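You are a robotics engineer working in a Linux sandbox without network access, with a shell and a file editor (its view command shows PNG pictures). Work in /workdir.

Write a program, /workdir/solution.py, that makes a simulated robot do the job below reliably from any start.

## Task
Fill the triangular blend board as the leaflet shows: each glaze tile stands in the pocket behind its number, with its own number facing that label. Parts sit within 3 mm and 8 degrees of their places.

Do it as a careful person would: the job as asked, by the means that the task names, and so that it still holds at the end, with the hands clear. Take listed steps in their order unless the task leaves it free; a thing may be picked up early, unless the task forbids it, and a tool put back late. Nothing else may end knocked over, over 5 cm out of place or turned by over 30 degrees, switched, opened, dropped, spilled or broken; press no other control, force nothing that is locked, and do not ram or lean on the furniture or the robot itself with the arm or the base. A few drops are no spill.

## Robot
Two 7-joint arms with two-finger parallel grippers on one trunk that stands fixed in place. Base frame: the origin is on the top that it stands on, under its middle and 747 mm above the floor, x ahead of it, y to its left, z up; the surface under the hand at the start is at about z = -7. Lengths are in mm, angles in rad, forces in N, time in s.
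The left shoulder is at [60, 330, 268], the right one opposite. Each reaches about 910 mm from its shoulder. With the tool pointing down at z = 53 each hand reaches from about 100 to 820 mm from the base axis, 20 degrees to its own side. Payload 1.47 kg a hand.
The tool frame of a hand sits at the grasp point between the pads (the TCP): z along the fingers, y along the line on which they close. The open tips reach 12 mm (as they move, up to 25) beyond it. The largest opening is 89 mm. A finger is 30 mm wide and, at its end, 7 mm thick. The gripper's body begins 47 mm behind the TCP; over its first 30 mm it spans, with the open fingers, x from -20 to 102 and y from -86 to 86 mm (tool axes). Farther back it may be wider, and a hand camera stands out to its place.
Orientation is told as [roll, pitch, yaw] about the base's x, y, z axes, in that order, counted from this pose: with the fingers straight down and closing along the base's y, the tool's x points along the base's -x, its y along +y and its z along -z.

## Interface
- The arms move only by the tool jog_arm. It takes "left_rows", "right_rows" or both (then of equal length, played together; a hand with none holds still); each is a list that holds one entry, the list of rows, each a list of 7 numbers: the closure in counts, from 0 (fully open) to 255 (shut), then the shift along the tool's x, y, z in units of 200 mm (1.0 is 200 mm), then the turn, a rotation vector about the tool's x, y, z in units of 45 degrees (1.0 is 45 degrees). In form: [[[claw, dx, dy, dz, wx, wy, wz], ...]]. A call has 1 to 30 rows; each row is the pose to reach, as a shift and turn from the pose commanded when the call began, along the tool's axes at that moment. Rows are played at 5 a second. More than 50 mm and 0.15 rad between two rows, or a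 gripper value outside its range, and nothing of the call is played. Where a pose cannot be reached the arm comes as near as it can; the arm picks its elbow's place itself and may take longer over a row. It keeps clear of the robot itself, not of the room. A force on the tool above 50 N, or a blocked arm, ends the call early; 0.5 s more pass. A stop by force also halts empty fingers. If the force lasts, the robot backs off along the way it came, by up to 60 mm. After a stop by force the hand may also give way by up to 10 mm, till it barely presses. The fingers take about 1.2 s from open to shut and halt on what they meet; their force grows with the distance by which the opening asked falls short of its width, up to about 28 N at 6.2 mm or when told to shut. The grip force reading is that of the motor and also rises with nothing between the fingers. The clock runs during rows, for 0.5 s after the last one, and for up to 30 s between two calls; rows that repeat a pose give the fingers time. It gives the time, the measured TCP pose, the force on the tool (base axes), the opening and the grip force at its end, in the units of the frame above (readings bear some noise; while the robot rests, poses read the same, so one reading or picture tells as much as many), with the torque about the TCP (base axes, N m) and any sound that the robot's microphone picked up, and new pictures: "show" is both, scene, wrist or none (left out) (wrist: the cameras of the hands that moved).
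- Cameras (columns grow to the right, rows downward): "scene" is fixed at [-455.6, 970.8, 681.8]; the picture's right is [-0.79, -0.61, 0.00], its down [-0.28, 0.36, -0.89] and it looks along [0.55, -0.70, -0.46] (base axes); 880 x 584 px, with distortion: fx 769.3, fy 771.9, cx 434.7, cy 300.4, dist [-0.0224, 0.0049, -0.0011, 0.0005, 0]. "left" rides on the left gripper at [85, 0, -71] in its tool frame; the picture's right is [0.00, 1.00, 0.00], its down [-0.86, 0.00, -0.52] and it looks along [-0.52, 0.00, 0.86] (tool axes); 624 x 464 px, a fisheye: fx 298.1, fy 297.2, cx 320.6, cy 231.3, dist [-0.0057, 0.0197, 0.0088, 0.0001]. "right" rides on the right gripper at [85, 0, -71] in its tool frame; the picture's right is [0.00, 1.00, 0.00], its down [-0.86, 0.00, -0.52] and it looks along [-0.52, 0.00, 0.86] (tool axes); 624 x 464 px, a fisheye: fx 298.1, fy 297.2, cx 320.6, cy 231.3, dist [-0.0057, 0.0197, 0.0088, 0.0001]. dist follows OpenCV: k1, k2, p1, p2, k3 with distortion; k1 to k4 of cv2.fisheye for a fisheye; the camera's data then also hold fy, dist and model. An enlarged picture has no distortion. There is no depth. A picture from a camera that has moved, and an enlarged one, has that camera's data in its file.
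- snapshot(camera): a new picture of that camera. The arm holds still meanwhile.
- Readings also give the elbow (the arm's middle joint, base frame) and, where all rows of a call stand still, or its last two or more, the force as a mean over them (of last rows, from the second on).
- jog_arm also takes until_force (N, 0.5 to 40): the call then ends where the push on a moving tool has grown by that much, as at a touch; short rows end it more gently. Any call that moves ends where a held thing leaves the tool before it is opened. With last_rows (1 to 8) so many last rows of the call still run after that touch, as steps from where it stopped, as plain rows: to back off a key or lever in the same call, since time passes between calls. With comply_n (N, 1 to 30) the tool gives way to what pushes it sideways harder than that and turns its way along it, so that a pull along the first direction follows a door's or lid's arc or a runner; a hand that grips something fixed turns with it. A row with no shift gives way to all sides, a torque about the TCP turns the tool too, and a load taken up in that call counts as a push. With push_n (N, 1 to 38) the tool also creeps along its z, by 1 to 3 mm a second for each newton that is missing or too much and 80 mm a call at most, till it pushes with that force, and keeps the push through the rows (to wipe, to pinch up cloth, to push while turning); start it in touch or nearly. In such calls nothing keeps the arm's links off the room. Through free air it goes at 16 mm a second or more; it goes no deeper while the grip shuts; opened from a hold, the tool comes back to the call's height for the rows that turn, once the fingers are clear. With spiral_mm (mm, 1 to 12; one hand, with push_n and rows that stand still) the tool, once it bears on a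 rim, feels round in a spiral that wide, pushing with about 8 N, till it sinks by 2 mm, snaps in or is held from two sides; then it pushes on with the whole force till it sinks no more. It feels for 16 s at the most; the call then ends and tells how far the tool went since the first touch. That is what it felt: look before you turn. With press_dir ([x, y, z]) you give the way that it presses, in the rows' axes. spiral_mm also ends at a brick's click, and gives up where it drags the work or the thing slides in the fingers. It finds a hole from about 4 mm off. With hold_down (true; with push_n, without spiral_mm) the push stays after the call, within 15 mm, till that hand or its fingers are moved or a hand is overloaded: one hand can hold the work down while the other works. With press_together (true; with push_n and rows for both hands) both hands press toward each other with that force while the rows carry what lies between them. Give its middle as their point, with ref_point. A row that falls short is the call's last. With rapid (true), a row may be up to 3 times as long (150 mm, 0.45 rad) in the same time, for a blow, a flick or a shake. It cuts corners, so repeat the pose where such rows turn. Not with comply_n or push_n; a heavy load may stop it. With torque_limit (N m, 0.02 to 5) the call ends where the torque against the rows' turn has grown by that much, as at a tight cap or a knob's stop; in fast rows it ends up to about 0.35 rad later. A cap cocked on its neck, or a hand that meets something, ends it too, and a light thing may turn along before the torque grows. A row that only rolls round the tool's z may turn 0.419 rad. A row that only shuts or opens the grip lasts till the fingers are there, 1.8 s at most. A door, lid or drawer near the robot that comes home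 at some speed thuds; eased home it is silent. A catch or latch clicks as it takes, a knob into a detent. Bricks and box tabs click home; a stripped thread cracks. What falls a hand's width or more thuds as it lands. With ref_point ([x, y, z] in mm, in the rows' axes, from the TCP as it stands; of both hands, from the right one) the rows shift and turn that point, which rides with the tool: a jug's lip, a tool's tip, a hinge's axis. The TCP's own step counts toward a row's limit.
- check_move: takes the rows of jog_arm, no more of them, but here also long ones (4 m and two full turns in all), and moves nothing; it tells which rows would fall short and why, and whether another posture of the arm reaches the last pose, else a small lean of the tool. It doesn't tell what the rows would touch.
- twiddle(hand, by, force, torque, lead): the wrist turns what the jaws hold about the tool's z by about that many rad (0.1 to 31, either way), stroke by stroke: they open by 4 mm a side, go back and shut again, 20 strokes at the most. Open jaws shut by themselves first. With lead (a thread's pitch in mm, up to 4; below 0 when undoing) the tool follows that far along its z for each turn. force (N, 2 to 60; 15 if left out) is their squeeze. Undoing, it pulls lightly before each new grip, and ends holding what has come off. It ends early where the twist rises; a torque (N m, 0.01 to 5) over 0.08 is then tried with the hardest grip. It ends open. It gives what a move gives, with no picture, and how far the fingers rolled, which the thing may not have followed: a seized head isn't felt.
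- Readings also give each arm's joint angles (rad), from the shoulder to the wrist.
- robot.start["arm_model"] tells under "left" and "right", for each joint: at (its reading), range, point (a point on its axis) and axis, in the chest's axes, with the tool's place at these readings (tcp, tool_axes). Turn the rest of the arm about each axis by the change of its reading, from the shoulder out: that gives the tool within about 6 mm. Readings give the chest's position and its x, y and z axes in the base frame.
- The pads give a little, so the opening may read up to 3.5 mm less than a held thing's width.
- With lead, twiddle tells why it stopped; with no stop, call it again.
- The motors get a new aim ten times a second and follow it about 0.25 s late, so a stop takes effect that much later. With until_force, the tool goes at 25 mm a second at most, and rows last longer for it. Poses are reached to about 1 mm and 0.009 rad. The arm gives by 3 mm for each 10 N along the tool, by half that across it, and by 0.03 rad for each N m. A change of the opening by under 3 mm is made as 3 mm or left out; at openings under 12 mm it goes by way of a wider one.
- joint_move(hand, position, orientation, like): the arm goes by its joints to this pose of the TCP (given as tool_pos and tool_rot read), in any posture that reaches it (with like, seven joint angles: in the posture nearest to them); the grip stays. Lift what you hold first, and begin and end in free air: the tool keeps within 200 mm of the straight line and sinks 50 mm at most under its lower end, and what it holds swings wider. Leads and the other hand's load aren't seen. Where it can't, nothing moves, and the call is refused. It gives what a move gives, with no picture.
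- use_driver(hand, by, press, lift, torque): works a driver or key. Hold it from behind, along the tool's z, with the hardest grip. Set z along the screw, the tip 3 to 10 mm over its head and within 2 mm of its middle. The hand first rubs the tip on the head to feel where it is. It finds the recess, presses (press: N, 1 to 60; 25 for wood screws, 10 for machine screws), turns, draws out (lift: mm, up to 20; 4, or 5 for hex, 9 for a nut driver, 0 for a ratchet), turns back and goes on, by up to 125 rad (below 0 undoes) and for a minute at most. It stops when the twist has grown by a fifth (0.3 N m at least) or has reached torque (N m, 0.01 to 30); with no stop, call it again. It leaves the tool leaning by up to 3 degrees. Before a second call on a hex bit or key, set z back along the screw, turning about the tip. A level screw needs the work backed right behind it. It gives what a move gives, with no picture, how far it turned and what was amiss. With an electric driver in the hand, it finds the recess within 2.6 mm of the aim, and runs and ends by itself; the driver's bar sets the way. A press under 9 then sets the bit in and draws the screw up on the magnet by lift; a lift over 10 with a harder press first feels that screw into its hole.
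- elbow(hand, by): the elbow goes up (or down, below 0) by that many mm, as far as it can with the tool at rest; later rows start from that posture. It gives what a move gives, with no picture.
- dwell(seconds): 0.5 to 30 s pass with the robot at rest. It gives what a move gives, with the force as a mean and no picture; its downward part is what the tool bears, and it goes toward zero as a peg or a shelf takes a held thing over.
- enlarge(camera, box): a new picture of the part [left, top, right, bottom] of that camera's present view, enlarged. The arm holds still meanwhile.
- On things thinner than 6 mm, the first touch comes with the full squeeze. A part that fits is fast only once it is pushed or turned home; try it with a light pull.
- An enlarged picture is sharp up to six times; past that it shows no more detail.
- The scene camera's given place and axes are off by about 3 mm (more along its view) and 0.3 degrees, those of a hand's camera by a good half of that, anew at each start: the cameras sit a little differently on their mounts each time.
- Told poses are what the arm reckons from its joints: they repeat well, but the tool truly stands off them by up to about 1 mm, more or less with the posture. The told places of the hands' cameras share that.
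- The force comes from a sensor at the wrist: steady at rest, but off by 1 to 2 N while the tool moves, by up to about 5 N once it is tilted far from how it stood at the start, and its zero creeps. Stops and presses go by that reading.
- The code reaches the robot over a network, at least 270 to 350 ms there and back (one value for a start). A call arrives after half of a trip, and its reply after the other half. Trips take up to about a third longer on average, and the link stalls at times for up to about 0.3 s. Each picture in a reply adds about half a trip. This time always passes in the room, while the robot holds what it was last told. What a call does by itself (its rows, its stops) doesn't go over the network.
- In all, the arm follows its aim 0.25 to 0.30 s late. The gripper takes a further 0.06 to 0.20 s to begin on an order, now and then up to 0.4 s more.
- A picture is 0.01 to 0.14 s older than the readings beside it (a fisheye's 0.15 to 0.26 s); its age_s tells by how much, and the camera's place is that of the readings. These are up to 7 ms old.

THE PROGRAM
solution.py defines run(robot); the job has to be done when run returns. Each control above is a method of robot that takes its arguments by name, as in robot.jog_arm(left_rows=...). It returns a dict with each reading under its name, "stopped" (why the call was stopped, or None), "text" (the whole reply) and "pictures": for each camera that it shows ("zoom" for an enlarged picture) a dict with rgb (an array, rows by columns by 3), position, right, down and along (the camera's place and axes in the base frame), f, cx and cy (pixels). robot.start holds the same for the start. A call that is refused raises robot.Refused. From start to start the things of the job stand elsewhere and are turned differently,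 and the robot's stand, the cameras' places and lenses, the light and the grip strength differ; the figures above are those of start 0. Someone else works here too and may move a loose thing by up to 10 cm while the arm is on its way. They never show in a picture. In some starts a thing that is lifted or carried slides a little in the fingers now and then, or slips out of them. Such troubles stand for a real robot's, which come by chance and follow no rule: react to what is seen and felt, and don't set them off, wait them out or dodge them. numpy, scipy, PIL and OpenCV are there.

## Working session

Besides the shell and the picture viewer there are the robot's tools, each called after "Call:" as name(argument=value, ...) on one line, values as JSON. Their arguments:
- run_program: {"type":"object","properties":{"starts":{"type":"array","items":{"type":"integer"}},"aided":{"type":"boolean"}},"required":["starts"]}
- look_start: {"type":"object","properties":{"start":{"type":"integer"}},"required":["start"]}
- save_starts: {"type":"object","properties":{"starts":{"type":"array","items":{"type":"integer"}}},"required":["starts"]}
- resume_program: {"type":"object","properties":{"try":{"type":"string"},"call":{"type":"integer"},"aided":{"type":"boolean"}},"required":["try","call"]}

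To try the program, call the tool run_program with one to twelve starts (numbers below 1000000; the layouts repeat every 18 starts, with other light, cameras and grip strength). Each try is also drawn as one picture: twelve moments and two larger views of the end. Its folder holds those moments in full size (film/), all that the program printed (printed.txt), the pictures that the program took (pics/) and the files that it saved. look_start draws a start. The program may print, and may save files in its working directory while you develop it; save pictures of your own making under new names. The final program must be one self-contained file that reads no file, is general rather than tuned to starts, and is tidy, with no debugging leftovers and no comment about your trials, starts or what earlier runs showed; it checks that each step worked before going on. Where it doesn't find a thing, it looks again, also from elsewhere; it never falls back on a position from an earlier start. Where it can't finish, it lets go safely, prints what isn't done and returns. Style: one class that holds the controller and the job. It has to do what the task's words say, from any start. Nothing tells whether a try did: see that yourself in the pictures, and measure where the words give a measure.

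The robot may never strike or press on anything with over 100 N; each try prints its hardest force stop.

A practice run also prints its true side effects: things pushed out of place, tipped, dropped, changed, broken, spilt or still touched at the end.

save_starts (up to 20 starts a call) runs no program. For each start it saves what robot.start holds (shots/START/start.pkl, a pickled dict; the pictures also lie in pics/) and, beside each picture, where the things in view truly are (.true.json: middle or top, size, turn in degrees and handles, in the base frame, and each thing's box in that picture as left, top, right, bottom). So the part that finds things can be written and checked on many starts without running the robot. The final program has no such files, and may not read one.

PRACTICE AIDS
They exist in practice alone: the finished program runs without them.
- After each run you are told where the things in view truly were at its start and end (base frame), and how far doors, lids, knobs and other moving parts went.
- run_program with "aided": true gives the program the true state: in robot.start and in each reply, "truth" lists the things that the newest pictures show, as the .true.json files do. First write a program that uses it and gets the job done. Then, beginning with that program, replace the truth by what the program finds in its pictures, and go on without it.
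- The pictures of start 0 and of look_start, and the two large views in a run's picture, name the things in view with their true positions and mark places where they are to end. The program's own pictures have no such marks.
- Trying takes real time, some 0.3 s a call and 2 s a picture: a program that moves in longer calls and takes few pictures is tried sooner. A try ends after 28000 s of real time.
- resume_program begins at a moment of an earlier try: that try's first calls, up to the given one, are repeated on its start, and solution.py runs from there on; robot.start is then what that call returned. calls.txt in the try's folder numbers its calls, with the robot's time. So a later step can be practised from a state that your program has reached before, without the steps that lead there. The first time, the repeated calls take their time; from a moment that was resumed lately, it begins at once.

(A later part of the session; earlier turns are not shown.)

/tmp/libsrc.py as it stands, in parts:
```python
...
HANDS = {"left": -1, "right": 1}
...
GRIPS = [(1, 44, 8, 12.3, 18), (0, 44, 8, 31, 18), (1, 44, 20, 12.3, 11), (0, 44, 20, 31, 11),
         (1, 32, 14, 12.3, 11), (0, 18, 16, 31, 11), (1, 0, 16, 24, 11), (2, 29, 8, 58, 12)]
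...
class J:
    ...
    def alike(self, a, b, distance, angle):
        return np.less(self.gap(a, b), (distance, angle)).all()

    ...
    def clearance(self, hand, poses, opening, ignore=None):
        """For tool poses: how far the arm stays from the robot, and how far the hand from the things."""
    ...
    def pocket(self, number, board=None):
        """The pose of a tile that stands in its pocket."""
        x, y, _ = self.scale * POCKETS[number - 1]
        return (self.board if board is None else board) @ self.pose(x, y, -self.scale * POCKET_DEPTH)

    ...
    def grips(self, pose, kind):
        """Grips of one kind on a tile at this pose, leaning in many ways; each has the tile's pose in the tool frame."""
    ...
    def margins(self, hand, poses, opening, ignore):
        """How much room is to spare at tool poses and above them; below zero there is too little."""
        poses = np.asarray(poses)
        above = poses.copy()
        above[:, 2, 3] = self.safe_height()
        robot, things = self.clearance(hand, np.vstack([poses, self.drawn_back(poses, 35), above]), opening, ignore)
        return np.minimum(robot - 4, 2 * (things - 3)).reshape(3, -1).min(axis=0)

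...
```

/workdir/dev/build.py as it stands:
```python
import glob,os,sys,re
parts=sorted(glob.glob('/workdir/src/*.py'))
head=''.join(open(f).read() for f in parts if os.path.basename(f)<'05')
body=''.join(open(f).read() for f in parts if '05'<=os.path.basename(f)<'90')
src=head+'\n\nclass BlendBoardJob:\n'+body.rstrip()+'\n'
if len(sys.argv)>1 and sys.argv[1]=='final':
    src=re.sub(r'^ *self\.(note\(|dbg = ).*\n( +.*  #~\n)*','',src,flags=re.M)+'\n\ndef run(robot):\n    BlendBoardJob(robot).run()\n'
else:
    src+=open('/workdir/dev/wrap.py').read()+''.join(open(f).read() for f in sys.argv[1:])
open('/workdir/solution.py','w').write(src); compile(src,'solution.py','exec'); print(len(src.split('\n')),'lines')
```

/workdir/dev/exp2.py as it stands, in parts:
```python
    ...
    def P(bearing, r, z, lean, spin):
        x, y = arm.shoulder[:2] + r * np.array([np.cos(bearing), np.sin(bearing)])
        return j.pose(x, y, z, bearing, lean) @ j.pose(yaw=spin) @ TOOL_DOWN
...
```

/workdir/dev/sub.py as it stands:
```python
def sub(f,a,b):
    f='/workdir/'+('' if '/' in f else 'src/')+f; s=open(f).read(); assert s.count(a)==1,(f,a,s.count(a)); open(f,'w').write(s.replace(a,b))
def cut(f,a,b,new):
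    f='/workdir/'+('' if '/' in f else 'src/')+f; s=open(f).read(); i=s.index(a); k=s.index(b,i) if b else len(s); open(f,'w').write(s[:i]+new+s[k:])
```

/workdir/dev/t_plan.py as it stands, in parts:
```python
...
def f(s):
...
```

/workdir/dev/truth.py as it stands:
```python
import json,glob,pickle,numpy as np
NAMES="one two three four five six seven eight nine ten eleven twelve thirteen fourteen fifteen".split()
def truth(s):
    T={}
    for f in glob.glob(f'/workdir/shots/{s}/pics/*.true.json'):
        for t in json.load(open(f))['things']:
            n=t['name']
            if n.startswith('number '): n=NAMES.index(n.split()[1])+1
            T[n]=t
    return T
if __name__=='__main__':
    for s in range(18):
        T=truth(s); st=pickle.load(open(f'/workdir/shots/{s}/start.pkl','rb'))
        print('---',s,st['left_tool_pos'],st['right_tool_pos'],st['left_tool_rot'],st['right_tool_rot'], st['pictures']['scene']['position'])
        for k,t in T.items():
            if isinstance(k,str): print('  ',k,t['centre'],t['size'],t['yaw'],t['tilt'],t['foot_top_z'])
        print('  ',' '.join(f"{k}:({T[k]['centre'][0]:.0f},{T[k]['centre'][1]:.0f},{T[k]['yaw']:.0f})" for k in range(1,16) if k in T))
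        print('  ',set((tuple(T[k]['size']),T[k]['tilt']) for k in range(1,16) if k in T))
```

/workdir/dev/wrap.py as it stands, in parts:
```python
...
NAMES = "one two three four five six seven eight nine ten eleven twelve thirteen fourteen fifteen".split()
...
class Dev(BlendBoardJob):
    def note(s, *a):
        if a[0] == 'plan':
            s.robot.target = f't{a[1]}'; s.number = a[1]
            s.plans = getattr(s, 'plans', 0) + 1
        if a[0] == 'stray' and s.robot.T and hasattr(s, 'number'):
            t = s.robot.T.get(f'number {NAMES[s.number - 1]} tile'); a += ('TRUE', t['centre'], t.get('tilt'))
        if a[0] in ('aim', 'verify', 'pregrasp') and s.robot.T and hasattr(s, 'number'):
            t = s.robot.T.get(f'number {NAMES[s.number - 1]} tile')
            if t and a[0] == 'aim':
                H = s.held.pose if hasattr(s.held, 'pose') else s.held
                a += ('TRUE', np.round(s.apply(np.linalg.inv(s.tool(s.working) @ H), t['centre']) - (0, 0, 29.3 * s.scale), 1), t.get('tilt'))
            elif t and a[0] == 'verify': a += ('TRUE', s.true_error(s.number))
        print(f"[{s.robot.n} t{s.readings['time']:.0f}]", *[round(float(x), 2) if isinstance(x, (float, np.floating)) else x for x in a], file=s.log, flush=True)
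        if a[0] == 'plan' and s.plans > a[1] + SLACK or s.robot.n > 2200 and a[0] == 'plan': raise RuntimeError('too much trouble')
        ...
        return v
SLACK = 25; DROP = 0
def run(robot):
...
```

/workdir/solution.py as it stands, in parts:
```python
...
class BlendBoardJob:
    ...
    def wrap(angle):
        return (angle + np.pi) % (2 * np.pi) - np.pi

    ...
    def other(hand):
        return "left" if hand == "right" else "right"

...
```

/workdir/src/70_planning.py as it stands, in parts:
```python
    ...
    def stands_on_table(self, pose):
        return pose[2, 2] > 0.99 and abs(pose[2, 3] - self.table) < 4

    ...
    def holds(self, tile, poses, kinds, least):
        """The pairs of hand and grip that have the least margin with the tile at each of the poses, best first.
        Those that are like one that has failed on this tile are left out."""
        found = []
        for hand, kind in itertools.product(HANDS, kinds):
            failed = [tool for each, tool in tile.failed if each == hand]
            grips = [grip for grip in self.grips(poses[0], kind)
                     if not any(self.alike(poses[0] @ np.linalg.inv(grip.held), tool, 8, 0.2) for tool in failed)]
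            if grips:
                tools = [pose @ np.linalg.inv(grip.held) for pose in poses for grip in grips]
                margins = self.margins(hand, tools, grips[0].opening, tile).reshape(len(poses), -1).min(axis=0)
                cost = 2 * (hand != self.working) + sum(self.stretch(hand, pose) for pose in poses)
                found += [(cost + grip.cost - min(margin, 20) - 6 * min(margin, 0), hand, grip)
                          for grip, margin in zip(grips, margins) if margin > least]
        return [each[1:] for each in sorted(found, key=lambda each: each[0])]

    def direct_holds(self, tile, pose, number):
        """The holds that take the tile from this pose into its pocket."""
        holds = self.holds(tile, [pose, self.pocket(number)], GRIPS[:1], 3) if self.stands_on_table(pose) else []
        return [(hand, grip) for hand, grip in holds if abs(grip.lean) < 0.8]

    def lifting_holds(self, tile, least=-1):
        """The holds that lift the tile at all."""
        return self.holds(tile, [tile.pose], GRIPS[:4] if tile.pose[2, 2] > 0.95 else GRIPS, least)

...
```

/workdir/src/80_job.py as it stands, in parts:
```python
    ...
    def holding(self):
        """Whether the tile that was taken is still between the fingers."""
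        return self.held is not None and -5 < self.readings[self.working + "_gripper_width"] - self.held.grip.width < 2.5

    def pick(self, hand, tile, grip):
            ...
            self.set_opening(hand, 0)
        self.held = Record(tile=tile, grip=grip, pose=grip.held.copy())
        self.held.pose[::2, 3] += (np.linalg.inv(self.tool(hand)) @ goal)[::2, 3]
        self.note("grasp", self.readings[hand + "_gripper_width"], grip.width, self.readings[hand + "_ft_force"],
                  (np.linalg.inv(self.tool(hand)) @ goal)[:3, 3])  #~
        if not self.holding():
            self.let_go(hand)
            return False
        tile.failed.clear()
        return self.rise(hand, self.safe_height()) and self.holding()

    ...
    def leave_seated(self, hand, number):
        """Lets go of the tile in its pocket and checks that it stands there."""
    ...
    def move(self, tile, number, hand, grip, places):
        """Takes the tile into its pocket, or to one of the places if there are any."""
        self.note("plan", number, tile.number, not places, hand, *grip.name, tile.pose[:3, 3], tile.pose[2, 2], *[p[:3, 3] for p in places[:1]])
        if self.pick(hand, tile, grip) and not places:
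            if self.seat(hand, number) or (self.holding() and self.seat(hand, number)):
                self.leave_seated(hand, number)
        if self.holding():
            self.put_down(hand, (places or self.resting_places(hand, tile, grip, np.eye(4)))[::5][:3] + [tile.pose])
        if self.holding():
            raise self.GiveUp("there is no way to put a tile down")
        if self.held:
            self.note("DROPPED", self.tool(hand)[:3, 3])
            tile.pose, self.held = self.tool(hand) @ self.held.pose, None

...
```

```bash
cd /workdir/dev && sed -e 's/^for o in Pool.*//; s/^    tiles={n:j.add_tile.*/    return j,T/' t_plan.py > lay.py && cat > t1.py <<'EOF'
from lay import *
for s,ns in ((13,(14,15)),(15,(14,)),(2,(12,)),(11,(12,))):
  j,T=f(s)
  for n in ns:
    j.seated=set(range(1,n)); P=j.pocket(n); print(s,n,P[:3,3])
    for h in HANDS:
        for k in GRIPS[:2]:
            G=j.grips(P,k); r,t=j.clearance(h,np.array([P@np.linalg.inv(g.held) for g in G]),G[0].opening); m=j.margins(h,[P@np.linalg.inv(g.held) for g in G],G[0].opening,None)
            if m.max()>-10: print(' ',h,k[0],' '.join(f'{g.name[1]:+d}/{g.lean:.2f}:{x:.0f}({a:.0f},{b:.0f})' for g,x,a,b in zip(G,m,r,t) if x>max(-10,m.max()-8)))
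EOF
python3 t1.py
```

```text
13 14 [ 198.2  -308.     13.88]
  left 1 +1/-0.45:1(12,3) +1/-0.30:2(7,7) +1/-0.15:-2(2,9) -1/0.60:-4(17,4) -1/0.75:-3(21,1)
  left 0 +1/-0.45:1(51,3) +1/-0.30:1(41,3) +1/-0.15:-1(17,3) -1/0.60:-2(30,3)
  right 1 -1/0.60:1(26,4) -1/0.75:-3(17,1)
  right 0 +1/-0.45:1(60,3)
13 15 [ 196.27 -363.27   13.88]
  right 1 -1/-0.90:25(35,15) -1/-0.75:24(31,15) -1/-0.60:22(27,15)
  right 0 +1/-0.90:-4(60,1) +1/-0.75:1(60,3) +1/-0.60:1(60,3) +1/-0.45:1(60,3) +1/-0.30:1(50,3)
15 14 [294.99 -58.02  18.88]
  left 1 +1/-0.15:15(40,11) +1/0.00:20(28,13) +1/0.15:15(22,11) -1/-0.15:15(157,11) -1/0.00:20(145,13) -1/0.15:15(134,11)
  left 0 +1/-0.45:-2(165,2) +1/-0.30:5(158,5) +1/-0.15:5(151,6) +1/0.00:5(145,6) +1/0.15:5(134,6) +1/0.30:5(111,5) +1/0.45:5(89,5) +1/0.60:5(70,6) +1/0.75:5(55,6) +1/0.90:5(43,6) +1/1.05:5(34,6) -1/-1.05:5(64,6) -1/-0.90:5(88,6) -1/-0.75:5(94,6) -1/-0.60:5(95,6) -1/-0.45:5(101,5) -1/-0.30:5(111,5) -1/-0.15:5(104,6) -1/0.00:5(83,6) -1/0.15:5(68,6) -1/0.30:5(56,5) -1/0.45:5(48,5) -1/0.60:5(42,6) -1/0.75:5(38,6) -1/0.90:3(35,4)
  right 1 +1/-0.15:15(125,11) +1/0.00:20(115,13) +1/0.15:15(105,11) -1/-0.15:15(79,11) -1/0.00:20(58,13) -1/0.15:15(45,11)
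  right 0 +1/-0.45:-2(146,2) +1/-0.30:5(135,5) +1/-0.15:5(125,6) +1/0.00:5(115,6) +1/0.15:5(104,6) +1/0.30:5(97,5) +1/0.45:5(96,5) +1/0.60:5(70,6) +1/0.75:5(49,6) +1/0.90:5(33,6) +1/1.05:5(20,6) -1/-1.05:5(64,6) -1/-0.90:5(88,6) -1/-0.75:5(94,6) -1/-0.60:5(95,6) -1/-0.45:5(96,5) -1/-0.30:5(97,5) -1/-0.15:5(73,6) -1/0.00:5(53,6) -1/0.15:5(41,6) -1/0.30:5(32,5) -1/0.45:5(26,5) -1/0.60:5(22,6) -1/0.75:5(19,6) -1/0.90:3(18,4)
2 12 [290.79 115.72  10.94]
  left 1 +1/-0.15:13(85,9) +1/0.00:17(62,12) +1/0.15:13(46,9) -1/-0.15:13(107,9) -1/0.00:17(96,12) -1/0.15:13(85,9)
  left 0 +1/-0.45:1(132,3) +1/-0.30:1(121,3) +1/-0.15:1(109,3) +1/0.00:1(96,3) +1/0.15:1(83,3) +1/0.30:1(76,3) +1/0.45:1(76,3) +1/0.60:1(64,3) +1/0.75:1(42,3) +1/0.90:1(26,3) +1/1.05:1(13,3) -1/-1.05:1(74,3) -1/-0.90:1(72,3) -1/-0.75:1(74,3) -1/-0.60:1(76,3) -1/-0.45:1(76,3) -1/-0.30:1(76,3) -1/-0.15:1(71,3) -1/0.00:1(50,3) -1/0.15:1(37,3) -1/0.30:1(28,3) -1/0.45:1(22,3) -1/0.60:1(18,3) -1/0.75:1(15,3) -1/0.90:-3(13,2)
  right 1 +1/-0.15:13(168,9) +1/0.00:17(160,12) +1/0.15:13(149,9) -1/-0.15:13(40,9) -1/0.00:17(28,12) -1/0.15:13(22,9)
  right 0 +1/-0.45:1(178,3) +1/-0.30:1(171,3) +1/-0.15:1(165,3) +1/0.00:1(154,3) +1/0.15:1(135,3) +1/0.30:1(113,3) +1/0.45:1(91,3) +1/0.60:1(73,3) +1/0.75:1(58,3) +1/0.90:1(47,3) +1/1.05:1(38,3) -1/-1.05:1(85,3) -1/-0.90:1(102,3) -1/-0.75:1(108,3) -1/-0.60:1(118,3) -1/-0.45:1(124,3) -1/-0.30:1(124,3) -1/-0.15:1(102,3) -1/0.00:1(83,3) -1/0.15:1(69,3) -1/0.30:1(58,3) -1/0.45:1(51,3) -1/0.60:1(45,3) -1/0.75:1(42,3) -1/0.90:-3(40,2)
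11 12 [277.48 105.56  12.91]
  left 1 +1/-0.15:14(73,10) +1/0.00:19(52,12) +1/0.15:14(38,10) -1/-0.15:14(108,10) -1/0.00:19(95,12) -1/0.15:14(82,10)
  left 0 +1/-0.45:0(129,3) +1/-0.30:3(119,5) +1/-0.15:3(107,5) +1/0.00:3(95,5) +1/0.15:3(84,5) +1/0.30:3(78,5) +1/0.45:3(77,5) +1/0.60:3(64,4) +1/0.75:3(44,4) +1/0.90:3(29,4) +1/1.05:3(16,4) -1/-1.05:3(64,4) -1/-0.90:3(78,4) -1/-0.75:3(77,4) -1/-0.60:3(77,4) -1/-0.45:3(77,5) -1/-0.30:3(78,5) -1/-0.15:3(82,5) -1/0.00:3(60,5) -1/0.15:3(45,5) -1/0.30:3(34,5) -1/0.45:3(27,5) -1/0.60:3(22,5) -1/0.75:3(18,5) -1/0.90:0(16,3)
  right 1 +1/-0.15:14(160,10) +1/0.00:19(155,12) +1/0.15:14(145,10) -1/-0.15:14(45,10) -1/0.00:19(33,12) -1/0.15:14(26,10)
  right 0 +1/-0.45:0(175,3) +1/-0.30:3(168,5) +1/-0.15:3(162,5) +1/0.00:3(155,5) +1/0.15:3(139,5) +1/0.30:3(116,5) +1/0.45:3(93,5) +1/0.60:3(73,5) +1/0.75:3(58,5) +1/0.90:3(45,5) +1/1.05:3(36,5) -1/-1.05:3(64,5) -1/-0.90:3(84,5) -1/-0.75:3(97,5) -1/-0.60:3(98,5) -1/-0.45:3(103,5) -1/-0.30:3(111,5) -1/-0.15:3(98,5) -1/0.00:3(79,5) -1/0.15:3(65,5) -1/0.30:3(54,5) -1/0.45:3(47,5) -1/0.60:3(42,5) -1/0.75:3(39,5) -1/0.90:0(37,3)
```

```bash
cd /workdir/dev && python3 - <<'EOF'
from sub import *
cut('70_planning.py','''        """The holds that take the tile from this pose''','''    def lifting_holds''','''        """The holds that take the tile from this pose into its pocket; tight ones only if the pocket allows no other."""
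        for least in (3, -1, -8) if self.stands_on_table(pose) else ():
            if any(abs(grip.lean) < 0.8 for _, grip in self.holds(tile, [self.pocket(number)], GRIPS[:1], least)):
                holds = self.holds(tile, [pose, self.pocket(number)], GRIPS[:1], least)
                return [(hand, grip) for hand, grip in holds if abs(grip.lean) < 0.8]
        return []

''')
sub('70_planning.py','''                     if not any(self.alike(poses[0] @ np.linalg.inv(grip.held), tool, 8, 0.2) for tool in failed)]''','''                     if not any(self.alike(pose @ np.linalg.inv(grip.held), tool, 8, 0.2)
                                for pose in poses for tool in failed)]''')
sub('80_job.py','tile.failed.clear()','tile.failed.pop()')
sub('80_job.py','''                self.leave_seated(hand, number)
''','''                self.leave_seated(hand, number)
            elif self.holding():
                tile.failed.append((hand, self.pocket(number) @ np.linalg.inv(grip.held)))
''')
sub('dev/wrap.py','SLACK = 25; DROP = 0','SLACK = 45; DROP = 0.22')
sub('dev/wrap.py','''        if a[0] == 'stray' and s.robot.T and hasattr(s, 'number'):
            t = s.robot.T.get(f'number {NAMES[s.number - 1]} tile'); a += ('TRUE', t['centre'], t.get('tilt'))''','''        if a[0] == 'spot': return
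        if a[0] == 'stray' and s.robot.T and hasattr(s, 'number'):
            t = s.robot.T.get(f'number {NAMES[s.number - 1]} tile'); a += ('TRUE', t['centre'], t.get('tilt'))''')
EOF
python3 t_plan.py 13 15 3; cd ..; python3 dev/build.py; python3 -m pyflakes solution.py 2>&1 | head
```

```text
13: 7R:r1-0.15(1,47) 10:r0-0.45(39,26) 14R:r0-0.45(39,39) 14:r0+0.60(12,1) 15:r0-0.60(37,22) 3s
15: 5R:l1-0.45(44,16) 12R:l1-0.30(47,54) 14:r0-0.60(34,4) 3s
3: 5:l0+0.60(14,5) 10:r0+0.00(7,20) 12R:l2+0.60(1,24) 14:r0-0.45(47,8) 3s
1604 lines
python3.13: No module named pyflakes
```

Call:
run_program(starts=[3,5,13,11,0,9], aided=true)

```text
start 3: the program crashed; ended at 17 s after 9 calls; force stops 0; side effects: none; picture: runs/016_start3/film.png
truly, at the start (base frame, mm): number one tile middle [385.0, 306.0, 22.0], turned -77.0 degrees; number two tile middle [350.0, -300.0, 21.0], turned -103.0 degrees; number three tile middle [320.0, 279.0, 22.0], turned -94.0 degrees; number four tile middle [161.0, -178.0, 22.0], turned -71.0 degrees; number five tile middle [165.0, 410.0, 22.0], turned 139.0 degrees; number six tile middle [410.0, -133.0, 22.0], turned -82.0 degrees; number seven tile middle [135.0, 239.0, 22.0], turned -69.0 degrees; number eight tile middle [445.0, 329.0, 21.0], turned -101.0 degrees; number nine tile middle [300.0, 360.0, 21.0], turned -91.0 degrees; number ten tile middle [477.0, -179.0, 21.0], turned -98.0 degrees; number eleven tile middle [430.0, -200.0, 22.0], turned -107.0 degrees; number thirteen tile middle [456.0, 442.0, 22.0], turned -102.0 degrees; number fourteen tile middle [212.0, -289.0, 22.0], turned -42.0 degrees; number fifteen tile middle [338.0, -152.0, 22.0], turned -112.0 degrees; leaflet middle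 [640.0, -12.0, 122.0], turned -87.0 degrees; blend board middle [366.0, 66.0, 6.0], turned -89.0 degrees
truly, at the end (base frame, mm): number one tile middle [385.0, 306.0, 22.0], turned -77.0 degrees; number two tile middle [350.0, -300.0, 21.0], turned -103.0 degrees; number three tile middle [320.0, 279.0, 22.0], turned -94.0 degrees; number four tile middle [161.0, -178.0, 22.0], turned -71.0 degrees; number five tile middle [165.0, 410.0, 22.0], turned 139.0 degrees; number six tile middle [410.0, -133.0, 22.0], turned -82.0 degrees; number seven tile middle [135.0, 239.0, 22.0], turned -69.0 degrees; number eight tile middle [445.0, 329.0, 21.0], turned -101.0 degrees; number nine tile middle [300.0, 360.0, 21.0], turned -91.0 degrees; number ten tile middle [477.0, -179.0, 21.0], turned -98.0 degrees; number eleven tile middle [430.0, -200.0, 22.0], turned -107.0 degrees; number twelve tile middle [101.0, 419.0, 22.0], turned -152.0 degrees; number thirteen tile middle [456.0, 442.0, 22.0], turned -102.0 degrees; number fourteen tile middle [212.0, -289.0, 22.0], turned -42.0 degrees; number fifteen tile middle [338.0, -152.0, 22.0], turned -112.0 degrees; blend board middle [366.0, 66.0, 6.0], turned -89.0 degrees
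KeyError('right_tool_rot')
Traceback (most recent call last):
  File "solution.py", line 1603, in run
    j.note('END cpu', time.process_time(), 'seated', len(j.seated), 'BAD', {n: e for n, e in E.items() if e and (np.abs(e[:3]).max() > 2.6 or abs(e[3]) > 5 or (e[4] or 0) > 4)})
    ~~~~~~^^^^^^^^^^^^^^^^^^^^^^^^^^^^^^^^^^^^^^^^^^^^^^^^^^^^^^^^^^^^^^^^^^^^^^^^^^^^^^^^^^^^^^^^^^^^^^^^^^^^^^^^^^^^^^^^^^^^^^^^^^^^^^^^^^^^^^^^^^^^^^^^^^^^^^^^^^^^^^^^^^^^^^^
  File "solution.py", line 1574, in note
    print(f"[{s.robot.n} t{s.readings['time']:.0f}]", *[round(float(x), 2) if isinstance(x, (float, np.floating)) else x for x in a], file=s.log, flush=True)
                           ~~~~~~~~~~^^^^^^^^
KeyError: 'time'

start 5: the program crashed; ended at 17 s after 9 calls; force stops 0; side effects: none; picture: runs/016_start5/film.png
truly, at the start (base frame, mm): number one tile middle [276.0, 281.0, 29.0], turned 19.0 degrees; number two tile middle [186.0, -259.0, 29.0], turned 75.0 degrees; number three tile middle [354.0, 265.0, 29.0], turned -68.0 degrees; number four tile middle [108.0, -135.0, 29.0], turned -52.0 degrees; number five tile middle [319.0, 416.0, 30.0], turned -86.0 degrees; number six tile middle [397.0, -156.0, 30.0], turned -80.0 degrees; number seven tile middle [184.0, 283.0, 29.0], turned -90.0 degrees; number eight tile middle [433.0, 362.0, 29.0], turned 12.0 degrees; number nine tile middle [368.0, 333.0, 29.0], turned -92.0 degrees; number ten tile middle [317.0, -236.0, 29.0], turned -47.0 degrees; number eleven tile middle [522.0, -175.0, 30.0], turned -86.0 degrees; number twelve tile middle [150.0, 403.0, 29.0], turned -123.0 degrees; number thirteen tile middle [213.0, 429.0, 29.0], turned -116.0 degrees; number fourteen tile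 middle [252.0, -175.0, 29.0], turned 39.0 degrees; number fifteen tile middle [342.0, -150.0, 30.0], turned -105.0 degrees; leaflet middle [619.0, 139.0, 125.0], turned -91.0 degrees
truly, at the end (base frame, mm): number one tile middle [276.0, 281.0, 29.0], turned 19.0 degrees; number two tile middle [186.0, -259.0, 29.0], turned 75.0 degrees; number three tile middle [354.0, 265.0, 29.0], turned -68.0 degrees; number four tile middle [108.0, -135.0, 29.0], turned -52.0 degrees; number five tile middle [319.0, 416.0, 30.0], turned -86.0 degrees; number six tile middle [397.0, -156.0, 30.0], turned -80.0 degrees; number seven tile middle [184.0, 283.0, 29.0], turned -90.0 degrees; number eight tile middle [433.0, 362.0, 29.0], turned 12.0 degrees; number nine tile middle [368.0, 333.0, 29.0], turned -92.0 degrees; number ten tile middle [317.0, -236.0, 29.0], turned -47.0 degrees; number eleven tile middle [522.0, -175.0, 30.0], turned -86.0 degrees; number twelve tile middle [150.0, 403.0, 29.0], turned -123.0 degrees; number thirteen tile middle [213.0, 429.0, 29.0], turned -116.0 degrees; number fourteen tile middle [252.0, -175.0, 29.0], turned 39.0 degrees; number fifteen tile middle [342.0, -150.0, 30.0], turned -105.0 degrees; blend board middle [346.0, 62.0, 14.0], turned -86.0 degrees
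KeyError('right_tool_rot')
Traceback (most recent call last):
  File "solution.py", line 1603, in run
    j.note('END cpu', time.process_time(), 'seated', len(j.seated), 'BAD', {n: e for n, e in E.items() if e and (np.abs(e[:3]).max() > 2.6 or abs(e[3]) > 5 or (e[4] or 0) > 4)})
    ~~~~~~^^^^^^^^^^^^^^^^^^^^^^^^^^^^^^^^^^^^^^^^^^^^^^^^^^^^^^^^^^^^^^^^^^^^^^^^^^^^^^^^^^^^^^^^^^^^^^^^^^^^^^^^^^^^^^^^^^^^^^^^^^^^^^^^^^^^^^^^^^^^^^^^^^^^^^^^^^^^^^^^^^^^^^^
  File "solution.py", line 1574, in note
    print(f"[{s.robot.n} t{s.readings['time']:.0f}]", *[round(float(x), 2) if isinstance(x, (float, np.floating)) else x for x in a], file=s.log, flush=True)
                           ~~~~~~~~~~^^^^^^^^
KeyError: 'time'

start 13: the program crashed; ended at 17 s after 9 calls; force stops 0; side effects: none; picture: runs/016_start13/film.png
truly, at the start (base frame, mm): number one tile middle [293.0, -30.0, 21.0], turned -41.0 degrees; number two tile middle [38.0, -542.0, 21.0], turned -81.0 degrees; number three tile middle [380.0, -67.0, 21.0], turned -87.0 degrees; number four tile middle [208.0, -497.0, 21.0], turned 131.0 degrees; number five tile middle [143.0, 86.0, 21.0], turned -158.0 degrees; number six tile middle [382.0, -474.0, 21.0], turned -69.0 degrees; number eight tile middle [244.0, 11.0, 21.0], turned -85.0 degrees; number nine tile middle [377.0, 52.0, 20.0], turned -96.0 degrees; number ten tile middle [302.0, -551.0, 20.0], turned -108.0 degrees; number eleven tile middle [409.0, -553.0, 21.0], turned 27.0 degrees; number twelve tile middle [68.0, 123.0, 21.0], turned -60.0 degrees; number thirteen tile middle [209.0, 122.0, 21.0], turned -85.0 degrees; number fourteen tile middle [79.0, -482.0, 21.0], turned -131.0 degrees; number fifteen tile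 middle [338.0, -484.0, 21.0], turned -92.0 degrees; leaflet middle [574.0, -243.0, 136.0], turned -92.0 degrees; blend board middle [294.0, -256.0, 7.0], turned -92.0 degrees
truly, at the end (base frame, mm): number one tile middle [293.0, -30.0, 21.0], turned -41.0 degrees; number two tile middle [38.0, -542.0, 21.0], turned -81.0 degrees; number three tile middle [380.0, -67.0, 21.0], turned -87.0 degrees; number four tile middle [208.0, -497.0, 21.0], turned 131.0 degrees; number five tile middle [143.0, 86.0, 21.0], turned -158.0 degrees; number six tile middle [382.0, -474.0, 21.0], turned -69.0 degrees; number seven tile middle [87.0, -42.0, 21.0], turned -110.0 degrees; number eight tile middle [244.0, 11.0, 21.0], turned -85.0 degrees; number nine tile middle [377.0, 52.0, 20.0], turned -96.0 degrees; number ten tile middle [302.0, -551.0, 20.0], turned -108.0 degrees; number eleven tile middle [409.0, -553.0, 21.0], turned 27.0 degrees; number twelve tile middle [68.0, 123.0, 21.0], turned -60.0 degrees; number thirteen tile middle [209.0, 122.0, 21.0], turned -85.0 degrees; number fourteen tile middle [79.0, -482.0, 21.0], turned -131.0 degrees; number fifteen tile middle [338.0, -484.0, 21.0], turned -92.0 degrees; blend board middle [294.0, -256.0, 7.0], turned -92.0 degrees
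KeyError('left_tool_rot')
Traceback (most recent call last):
  File "solution.py", line 1603, in run
    j.note('END cpu', time.process_time(), 'seated', len(j.seated), 'BAD', {n: e for n, e in E.items() if e and (np.abs(e[:3]).max() > 2.6 or abs(e[3]) > 5 or (e[4] or 0) > 4)})
    ~~~~~~^^^^^^^^^^^^^^^^^^^^^^^^^^^^^^^^^^^^^^^^^^^^^^^^^^^^^^^^^^^^^^^^^^^^^^^^^^^^^^^^^^^^^^^^^^^^^^^^^^^^^^^^^^^^^^^^^^^^^^^^^^^^^^^^^^^^^^^^^^^^^^^^^^^^^^^^^^^^^^^^^^^^^^^
  File "solution.py", line 1574, in note
    print(f"[{s.robot.n} t{s.readings['time']:.0f}]", *[round(float(x), 2) if isinstance(x, (float, np.floating)) else x for x in a], file=s.log, flush=True)
                           ~~~~~~~~~~^^^^^^^^
KeyError: 'time'

start 11: the program crashed; ended at 19 s after 9 calls; force stops 0; side effects: none; picture: runs/016_start11/film.png
truly, at the start (base frame, mm): number one tile middle [318.0, 266.0, 20.0], turned -96.0 degrees; number two tile middle [179.0, -292.0, 20.0], turned -77.0 degrees; number three tile middle [378.0, 287.0, 20.0], turned -74.0 degrees; number four tile middle [213.0, -171.0, 21.0], turned -67.0 degrees; number five tile middle [193.0, 386.0, 21.0], turned -107.0 degrees; number six tile middle [391.0, -169.0, 21.0], turned -53.0 degrees; number seven tile middle [176.0, 227.0, 20.0], turned -84.0 degrees; number eight tile middle [501.0, 315.0, 20.0], turned -75.0 degrees; number nine tile middle [350.0, 340.0, 20.0], turned -134.0 degrees; number ten tile middle [344.0, -238.0, 20.0], turned -122.0 degrees; number eleven tile middle [463.0, -247.0, 21.0], turned -80.0 degrees; number twelve tile middle [139.0, 426.0, 20.0], turned -89.0 degrees; number thirteen tile middle [259.0, 290.0, 20.0], turned -89.0 degrees; number fourteen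 tile middle [292.0, -169.0, 21.0], turned 90.0 degrees; number fifteen tile middle [341.0, -181.0, 21.0], turned -87.0 degrees; blend board middle [378.0, 51.0, 5.0], turned -88.0 degrees
truly, at the end (base frame, mm): number one tile middle [318.0, 266.0, 20.0], turned -96.0 degrees; number two tile middle [179.0, -292.0, 20.0], turned -77.0 degrees; number three tile middle [378.0, 287.0, 20.0], turned -74.0 degrees; number four tile middle [213.0, -171.0, 21.0], turned -67.0 degrees; number five tile middle [193.0, 386.0, 21.0], turned -107.0 degrees; number six tile middle [391.0, -169.0, 21.0], turned -53.0 degrees; number seven tile middle [176.0, 227.0, 20.0], turned -84.0 degrees; number eight tile middle [501.0, 315.0, 20.0], turned -75.0 degrees; number nine tile middle [350.0, 340.0, 20.0], turned -134.0 degrees; number ten tile middle [344.0, -238.0, 20.0], turned -122.0 degrees; number eleven tile middle [463.0, -247.0, 21.0], turned -80.0 degrees; number twelve tile middle [139.0, 426.0, 20.0], turned -89.0 degrees; number thirteen tile middle [259.0, 290.0, 20.0], turned -89.0 degrees; number fourteen tile middle [292.0, -169.0, 21.0], turned 90.0 degrees; number fifteen tile middle [341.0, -181.0, 21.0], turned -87.0 degrees; blend board middle [378.0, 51.0, 5.0], turned -88.0 degrees
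KeyError('right_tool_rot')
Traceback (most recent call last):
  File "solution.py", line 1603, in run
    j.note('END cpu', time.process_time(), 'seated', len(j.seated), 'BAD', {n: e for n, e in E.items() if e and (np.abs(e[:3]).max() > 2.6 or abs(e[3]) > 5 or (e[4] or 0) > 4)})
    ~~~~~~^^^^^^^^^^^^^^^^^^^^^^^^^^^^^^^^^^^^^^^^^^^^^^^^^^^^^^^^^^^^^^^^^^^^^^^^^^^^^^^^^^^^^^^^^^^^^^^^^^^^^^^^^^^^^^^^^^^^^^^^^^^^^^^^^^^^^^^^^^^^^^^^^^^^^^^^^^^^^^^^^^^^^^^
  File "solution.py", line 1574, in note
    print(f"[{s.robot.n} t{s.readings['time']:.0f}]", *[round(float(x), 2) if isinstance(x, (float, np.floating)) else x for x in a], file=s.log, flush=True)
                           ~~~~~~~~~~^^^^^^^^
KeyError: 'time'

start 0: the program crashed; ended at 18 s after 9 calls; force stops 0; side effects: none; picture: runs/016_start0/film.png
truly, at the start (base frame, mm): number one tile middle [321.0, 283.0, 24.0], turned -89.0 degrees; number two tile middle [58.0, -190.0, 24.0], turned -64.0 degrees; number three tile middle [373.0, 230.0, 24.0], turned -72.0 degrees; number four tile middle [148.0, -166.0, 24.0], turned -55.0 degrees; number five tile middle [272.0, 361.0, 24.0], turned -67.0 degrees; number six tile middle [398.0, -157.0, 24.0], turned -109.0 degrees; number seven tile middle [240.0, 308.0, 24.0], turned 70.0 degrees; number eight tile middle [454.0, 270.0, 24.0], turned -118.0 degrees; number nine tile middle [459.0, 346.0, 23.0], turned -179.0 degrees; number ten tile middle [249.0, -212.0, 23.0], turned -75.0 degrees; number eleven tile middle [346.0, -254.0, 24.0], turned -56.0 degrees; number twelve tile middle [308.0, 458.0, 24.0], turned -92.0 degrees; number thirteen tile middle [242.0, 457.0, 24.0], turned -67.0 degrees; number fourteen tile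 middle [216.0, -307.0, 24.0], turned -84.0 degrees; number fifteen tile middle [336.0, -183.0, 24.0], turned -121.0 degrees; blend board middle [334.0, 49.0, 8.0], turned -96.0 degrees
truly, at the end (base frame, mm): number one tile middle [321.0, 283.0, 24.0], turned -89.0 degrees; number two tile middle [58.0, -190.0, 24.0], turned -64.0 degrees; number three tile middle [373.0, 230.0, 24.0], turned -72.0 degrees; number four tile middle [148.0, -166.0, 24.0], turned -55.0 degrees; number five tile middle [272.0, 361.0, 24.0], turned -67.0 degrees; number six tile middle [398.0, -157.0, 24.0], turned -109.0 degrees; number seven tile middle [240.0, 308.0, 24.0], turned 70.0 degrees; number eight tile middle [454.0, 270.0, 24.0], turned -118.0 degrees; number nine tile middle [459.0, 346.0, 23.0], turned -179.0 degrees; number ten tile middle [249.0, -212.0, 23.0], turned -75.0 degrees; number eleven tile middle [346.0, -254.0, 24.0], turned -56.0 degrees; number twelve tile middle [308.0, 458.0, 24.0], turned -92.0 degrees; number thirteen tile middle [242.0, 457.0, 24.0], turned -67.0 degrees; number fourteen tile middle [216.0, -307.0, 24.0], turned -84.0 degrees; number fifteen tile middle [336.0, -183.0, 24.0], turned -121.0 degrees; blend board middle [334.0, 49.0, 8.0], turned -96.0 degrees
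KeyError('right_tool_rot')
Traceback (most recent call last):
  File "solution.py", line 1603, in run
    j.note('END cpu', time.process_time(), 'seated', len(j.seated), 'BAD', {n: e for n, e in E.items() if e and (np.abs(e[:3]).max() > 2.6 or abs(e[3]) > 5 or (e[4] or 0) > 4)})
    ~~~~~~^^^^^^^^^^^^^^^^^^^^^^^^^^^^^^^^^^^^^^^^^^^^^^^^^^^^^^^^^^^^^^^^^^^^^^^^^^^^^^^^^^^^^^^^^^^^^^^^^^^^^^^^^^^^^^^^^^^^^^^^^^^^^^^^^^^^^^^^^^^^^^^^^^^^^^^^^^^^^^^^^^^^^^^
  File "solution.py", line 1574, in note
    print(f"[{s.robot.n} t{s.readings['time']:.0f}]", *[round(float(x), 2) if isinstance(x, (float, np.floating)) else x for x in a], file=s.log, flush=True)
                           ~~~~~~~~~~^^^^^^^^
KeyError: 'time'

start 9: the program crashed; ended at 18 s after 9 calls; force stops 0; side effects: none; picture: runs/016_start9/film.png
truly, at the start (base frame, mm): number one tile middle [343.0, 280.0, 26.0], turned -99.0 degrees; number two tile middle [432.0, -308.0, 26.0], turned 176.0 degrees; number three tile middle [448.0, 261.0, 26.0], turned -84.0 degrees; number four tile middle [279.0, -175.0, 26.0], turned -104.0 degrees; number five tile middle [164.0, 366.0, 27.0], turned -72.0 degrees; number six tile middle [486.0, -109.0, 27.0], turned -84.0 degrees; number seven tile middle [119.0, 222.0, 26.0], turned -108.0 degrees; number eight tile middle [480.0, 325.0, 26.0], turned -52.0 degrees; number nine tile middle [241.0, 374.0, 26.0], turned -113.0 degrees; number ten tile middle [497.0, -232.0, 26.0], turned -122.0 degrees; number eleven tile middle [463.0, -162.0, 27.0], turned 168.0 degrees; number twelve tile middle [228.0, 423.0, 26.0], turned -83.0 degrees; number thirteen tile middle [245.0, 310.0, 26.0], turned -54.0 degrees; number fourteen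 tile middle [410.0, -198.0, 26.0], turned -99.0 degrees; number fifteen tile middle [378.0, -141.0, 27.0], turned -44.0 degrees; blend board middle [382.0, 68.0, 12.0], turned -84.0 degrees
truly, at the end (base frame, mm): number one tile middle [343.0, 280.0, 26.0], turned -99.0 degrees; number two tile middle [432.0, -308.0, 26.0], turned 176.0 degrees; number three tile middle [448.0, 261.0, 26.0], turned -84.0 degrees; number four tile middle [279.0, -175.0, 26.0], turned -104.0 degrees; number five tile middle [164.0, 366.0, 27.0], turned -72.0 degrees; number six tile middle [486.0, -109.0, 27.0], turned -84.0 degrees; number seven tile middle [119.0, 222.0, 26.0], turned -108.0 degrees; number eight tile middle [480.0, 325.0, 26.0], turned -52.0 degrees; number nine tile middle [241.0, 374.0, 26.0], turned -113.0 degrees; number ten tile middle [497.0, -232.0, 26.0], turned -122.0 degrees; number eleven tile middle [463.0, -162.0, 27.0], turned 168.0 degrees; number twelve tile middle [228.0, 423.0, 26.0], turned -83.0 degrees; number thirteen tile middle [245.0, 310.0, 26.0], turned -54.0 degrees; number fourteen tile middle [410.0, -198.0, 26.0], turned -99.0 degrees; number fifteen tile middle [378.0, -141.0, 27.0], turned -44.0 degrees; blend board middle [382.0, 68.0, 12.0], turned -84.0 degrees
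KeyError('right_tool_rot')
Traceback (most recent call last):
  File "solution.py", line 1603, in run
    j.note('END cpu', time.process_time(), 'seated', len(j.seated), 'BAD', {n: e for n, e in E.items() if e and (np.abs(e[:3]).max() > 2.6 or abs(e[3]) > 5 or (e[4] or 0) > 4)})
    ~~~~~~^^^^^^^^^^^^^^^^^^^^^^^^^^^^^^^^^^^^^^^^^^^^^^^^^^^^^^^^^^^^^^^^^^^^^^^^^^^^^^^^^^^^^^^^^^^^^^^^^^^^^^^^^^^^^^^^^^^^^^^^^^^^^^^^^^^^^^^^^^^^^^^^^^^^^^^^^^^^^^^^^^^^^^^
  File "solution.py", line 1574, in note
    print(f"[{s.robot.n} t{s.readings['time']:.0f}]", *[round(float(x), 2) if isinstance(x, (float, np.floating)) else x for x in a], file=s.log, flush=True)
                           ~~~~~~~~~~^^^^^^^^
KeyError: 'time'
```

```bash
cd /workdir && wc -l src/* && cat src/00_head.py src/01_robot_const.py src/02_thing_const.py src/09_init.py src/10_geometry.py
```

```text
   16 src/00_head.py
   17 src/01_robot_const.py
   38 src/02_thing_const.py
   21 src/09_init.py
   38 src/10_geometry.py
  112 src/20_arms.py
  164 src/30_motion.py
   73 src/40_camera.py
  173 src/50_tracking.py
  104 src/55_board.py
   61 src/58_reading.py
  164 src/60_tiles.py
  171 src/70_planning.py
  377 src/80_job.py
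 1529 total
"""Stands the fifteen glaze tiles in the pockets of the triangular blend board.

Lengths are in mm and poses are 4 x 4 matrices. Tile and board frames have x to the right of someone
who reads their numbers, y away from that reader and z up. Their measures are given for scale 1; the
true scale, the heights and all places are measured by the hand cameras.
"""
import itertools
from functools import partial
from types import SimpleNamespace as Record

import cv2
import numpy as np
from scipy import ndimage
from scipy.optimize import least_squares, linear_sum_assignment
from scipy.spatial.transform import Rotation

# The robot. LINKS and TRUNK are capsules (end, end, radius); LINKS are those of the right arm with all
# joints at zero, counted from its shoulder, and the left arm is its mirror image.
HANDS = {"left": -1, "right": 1}
TOOL_DOWN = np.diag([-1.0, 1.0, -1.0, 1.0])
FULL_OPENING, HIGH_UP, FOOT_GUARD = 89.0, 360.0, 105.0
LINKS = [
    (0, (0, 0, -250), (0, 0, -110), 48),
    (1, (0, 0, -110), (0, 0, 0), 48), (1, (0, 0, 0), (0, 45, 0), 48),
    (2, (0, 85, 0), (0, 80, 85), 46), (2, (0, 80, 85), (0, 0, 125), 46), (2, (0, 0, 125), (0, 0, 200), 46),
    (3, (0, 0, 200), (52, 0, 293), 45),
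    (4, (52, -85, 293), (-20, -80, 365), 44), (4, (-20, -80, 365), (-25, 0, 385), 42),
    (4, (-25, 0, 385), (-25, 0, 460), 42),
    (5, (-25, 0, 460), (-25, -55, 550), 30), (5, (-25, -55, 550), (-25, -65, 635), 35),
    (6, (-25, -30, 635), (-25, 0, 635), 40), (6, (-25, 0, 635), (-101, 0, 635), 40),
    (6, (-101, 0, 635), (-101, 0, 735), 40)]
TRUNK = [((0, 0, 0), (0, 0, 15), 58), ((45, 0, 78), (-75, 0, 78), 34), ((0, 0, 90), (-200, 0, 820), 22)]
ROBOT_FEET = [((60, 330, 140), (43, 43, 150)), ((60, -330, 140), (43, 43, 150)), ((-5, 0, 70), (65, 30, 40))]

# The board, counted from the middle of its top face at pocket 5. Rectangles are (left, near, right, far).
POCKETS = np.array([(58 * (i - row / 2), 102 - 51 * row, 0) for row in range(5) for i in range(row + 1)])
NUMBERS = range(1, len(POCKETS) + 1)
POCKET_RIM = (-16.65, -12.65, 16.65, 12.65)
NUMBER_FIELD = (-4.78, -28.05, 17.0, -14.9)
SWATCH_FIELD = (-17.0, -28.05, -4.78, -14.9)
BOARD_OUTLINE = np.array([(-180, -143.5), (180, -143.5), (180, -135), (25, 136.5), (-25, 136.5), (-180, -135)])
BOARD_HEIGHT, POCKET_DEPTH, LABEL_THICKNESS = 28.5, 6.6, 0.55

# A tile, counted from the middle of its sole: foot, stem and glazed slab as (middle, half size, edge radius).
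TILE_PARTS = [((0, 0, 4), (16, 12, 4), 0.4), ((0, 0, 17), (15, 5.5, 9), 0.4), ((0, 0, 40), (15.45, 6.15, 18), 3.0)]
TILE_CORNERS = np.array([np.add(middle, np.multiply(half, signs)) for middle, half, _ in TILE_PARTS
                         for signs in itertools.product((-1, 1), repeat=3)])
TILE_HEIGHT, TILE_NUMBER = 58.0, np.array([0, -6.45, 47])
GLAZE_LINE = (-15, -5.5, 15, 5.5), 22.4
SLAB_POINTS = np.array([(x, 0, z) for x in (-11, -4, 4, 11) for z in (29, 36, 43, 50)])
ON_FACE = 1.69
LEAFLET_LEAN = 0.47

# Ways to take a tile, the usual one first: the axis along which the fingers close, the height on the tile that they
# point at, how far short of that the tool point stays, the width there and the room added to it on the way in.
GRIPS = [(1, 44, 8, 12.3, 18), (0, 44, 8, 31, 18), (1, 44, 20, 12.3, 11), (0, 44, 20, 31, 11),
         (1, 32, 14, 12.3, 11), (0, 18, 16, 31, 11), (1, 0, 16, 24, 11), (2, 29, 8, 58, 12)]

# How far a fitted tile may be off its first guess, along and about its axes.
STANDING = (10, 10, 0.3, 0.003, 0.003, 0.5)
IN_PLACE = (0.7, 0.7, 0.5, 0.01, 0.01, 0.02)
IN_FINGERS = (0.3, 1.5, 3, 0.002, 0.003, 0.002)
ANY_WAY = (10, 10, 10, 0.3, 0.3, 0.3)

# Regions to look at: the middle and half size of the work area, points round a pocket, and six directions.
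WHOLE_TABLE = (310, 0), (330, 700)
AROUND_POCKET = np.array([(50, 0, 7), (-50, 0, 7), (0, 40, 7), (0, -80, 7)])
STAR = np.vstack([np.eye(3), -np.eye(3)])

# How many looks and moves are spent on one tile before the others get their turn.
PATIENCE = 14
    """The controller of both arms, and the job."""

    class GiveUp(Exception):
        """The job cannot go on."""

    def __init__(self, robot):
        self.robot, self.readings = robot, robot.start
        self.arms = {hand: self.build_arm(hand) for hand in HANDS}
        self.trunk = np.vstack([self.beads(*capsule) for capsule in TRUNK])
        self.parking_angles = {hand: self.postures(hand, [self.parking_pose(hand)])[0][0] for hand in HANDS}
        self.opening = {hand: FULL_OPENING for hand in HANDS}
        self.mounts = {hand: np.eye(4) for hand in HANDS}
        self.lenses = {hand: self.as_view(hand, robot.start["pictures"][hand]) for hand in HANDS}
        for lens in self.lenses.values():
            lens.pose = np.linalg.inv(lens.tool) @ lens.pose
        self.fine_ridges, self.coarse_ridges = self.tile_ridges(4), self.tile_ridges(12)
        self.working = None
        self.scale, self.table, self.board, self.leaflet = 1.0, 0.0, None, None
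        self.figures, self.glazes = {}, {}
        self.loose, self.seated, self.held = [], set(), None

    # ---------------------------------------------------------------- geometry

    @staticmethod
    def pose(x=0.0, y=0.0, z=0.0, yaw=0.0, pitch=0.0, roll=0.0):
        pose = np.eye(4)
        pose[:3, :3] = Rotation.from_euler("xyz", [roll, pitch, yaw]).as_matrix()
        pose[:3, 3] = x, y, z
        return pose

    @staticmethod
    def apply(pose, points):
        return np.asarray(points, float) @ pose[:3, :3].T + pose[:3, 3]

    @staticmethod
    def yaw_of(pose):
        return np.arctan2(pose[1, 0], pose[0, 0])

    @staticmethod
    def wrap(angle):
        return (angle + np.pi) % (2 * np.pi) - np.pi

    @staticmethod
    def gap(a, b):
        """The distance and the angle between two poses."""
        return np.linalg.norm(a[:3, 3] - b[:3, 3]), Rotation.from_matrix(a[:3, :3].T @ b[:3, :3]).magnitude()

    def alike(self, a, b, distance, angle):
        return np.less(self.gap(a, b), (distance, angle)).all()

    @staticmethod
    def beads(start, end, radius):
        """A capsule as a string of spheres (x, y, z, radius)."""
        count = int(np.linalg.norm(np.subtract(end, start)) / (0.8 * radius)) + 2
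        return np.c_[np.linspace(start, end, count), np.full(count, radius)]

    def raised(self, pose, by):
        return self.pose(z=by) @ pose
```

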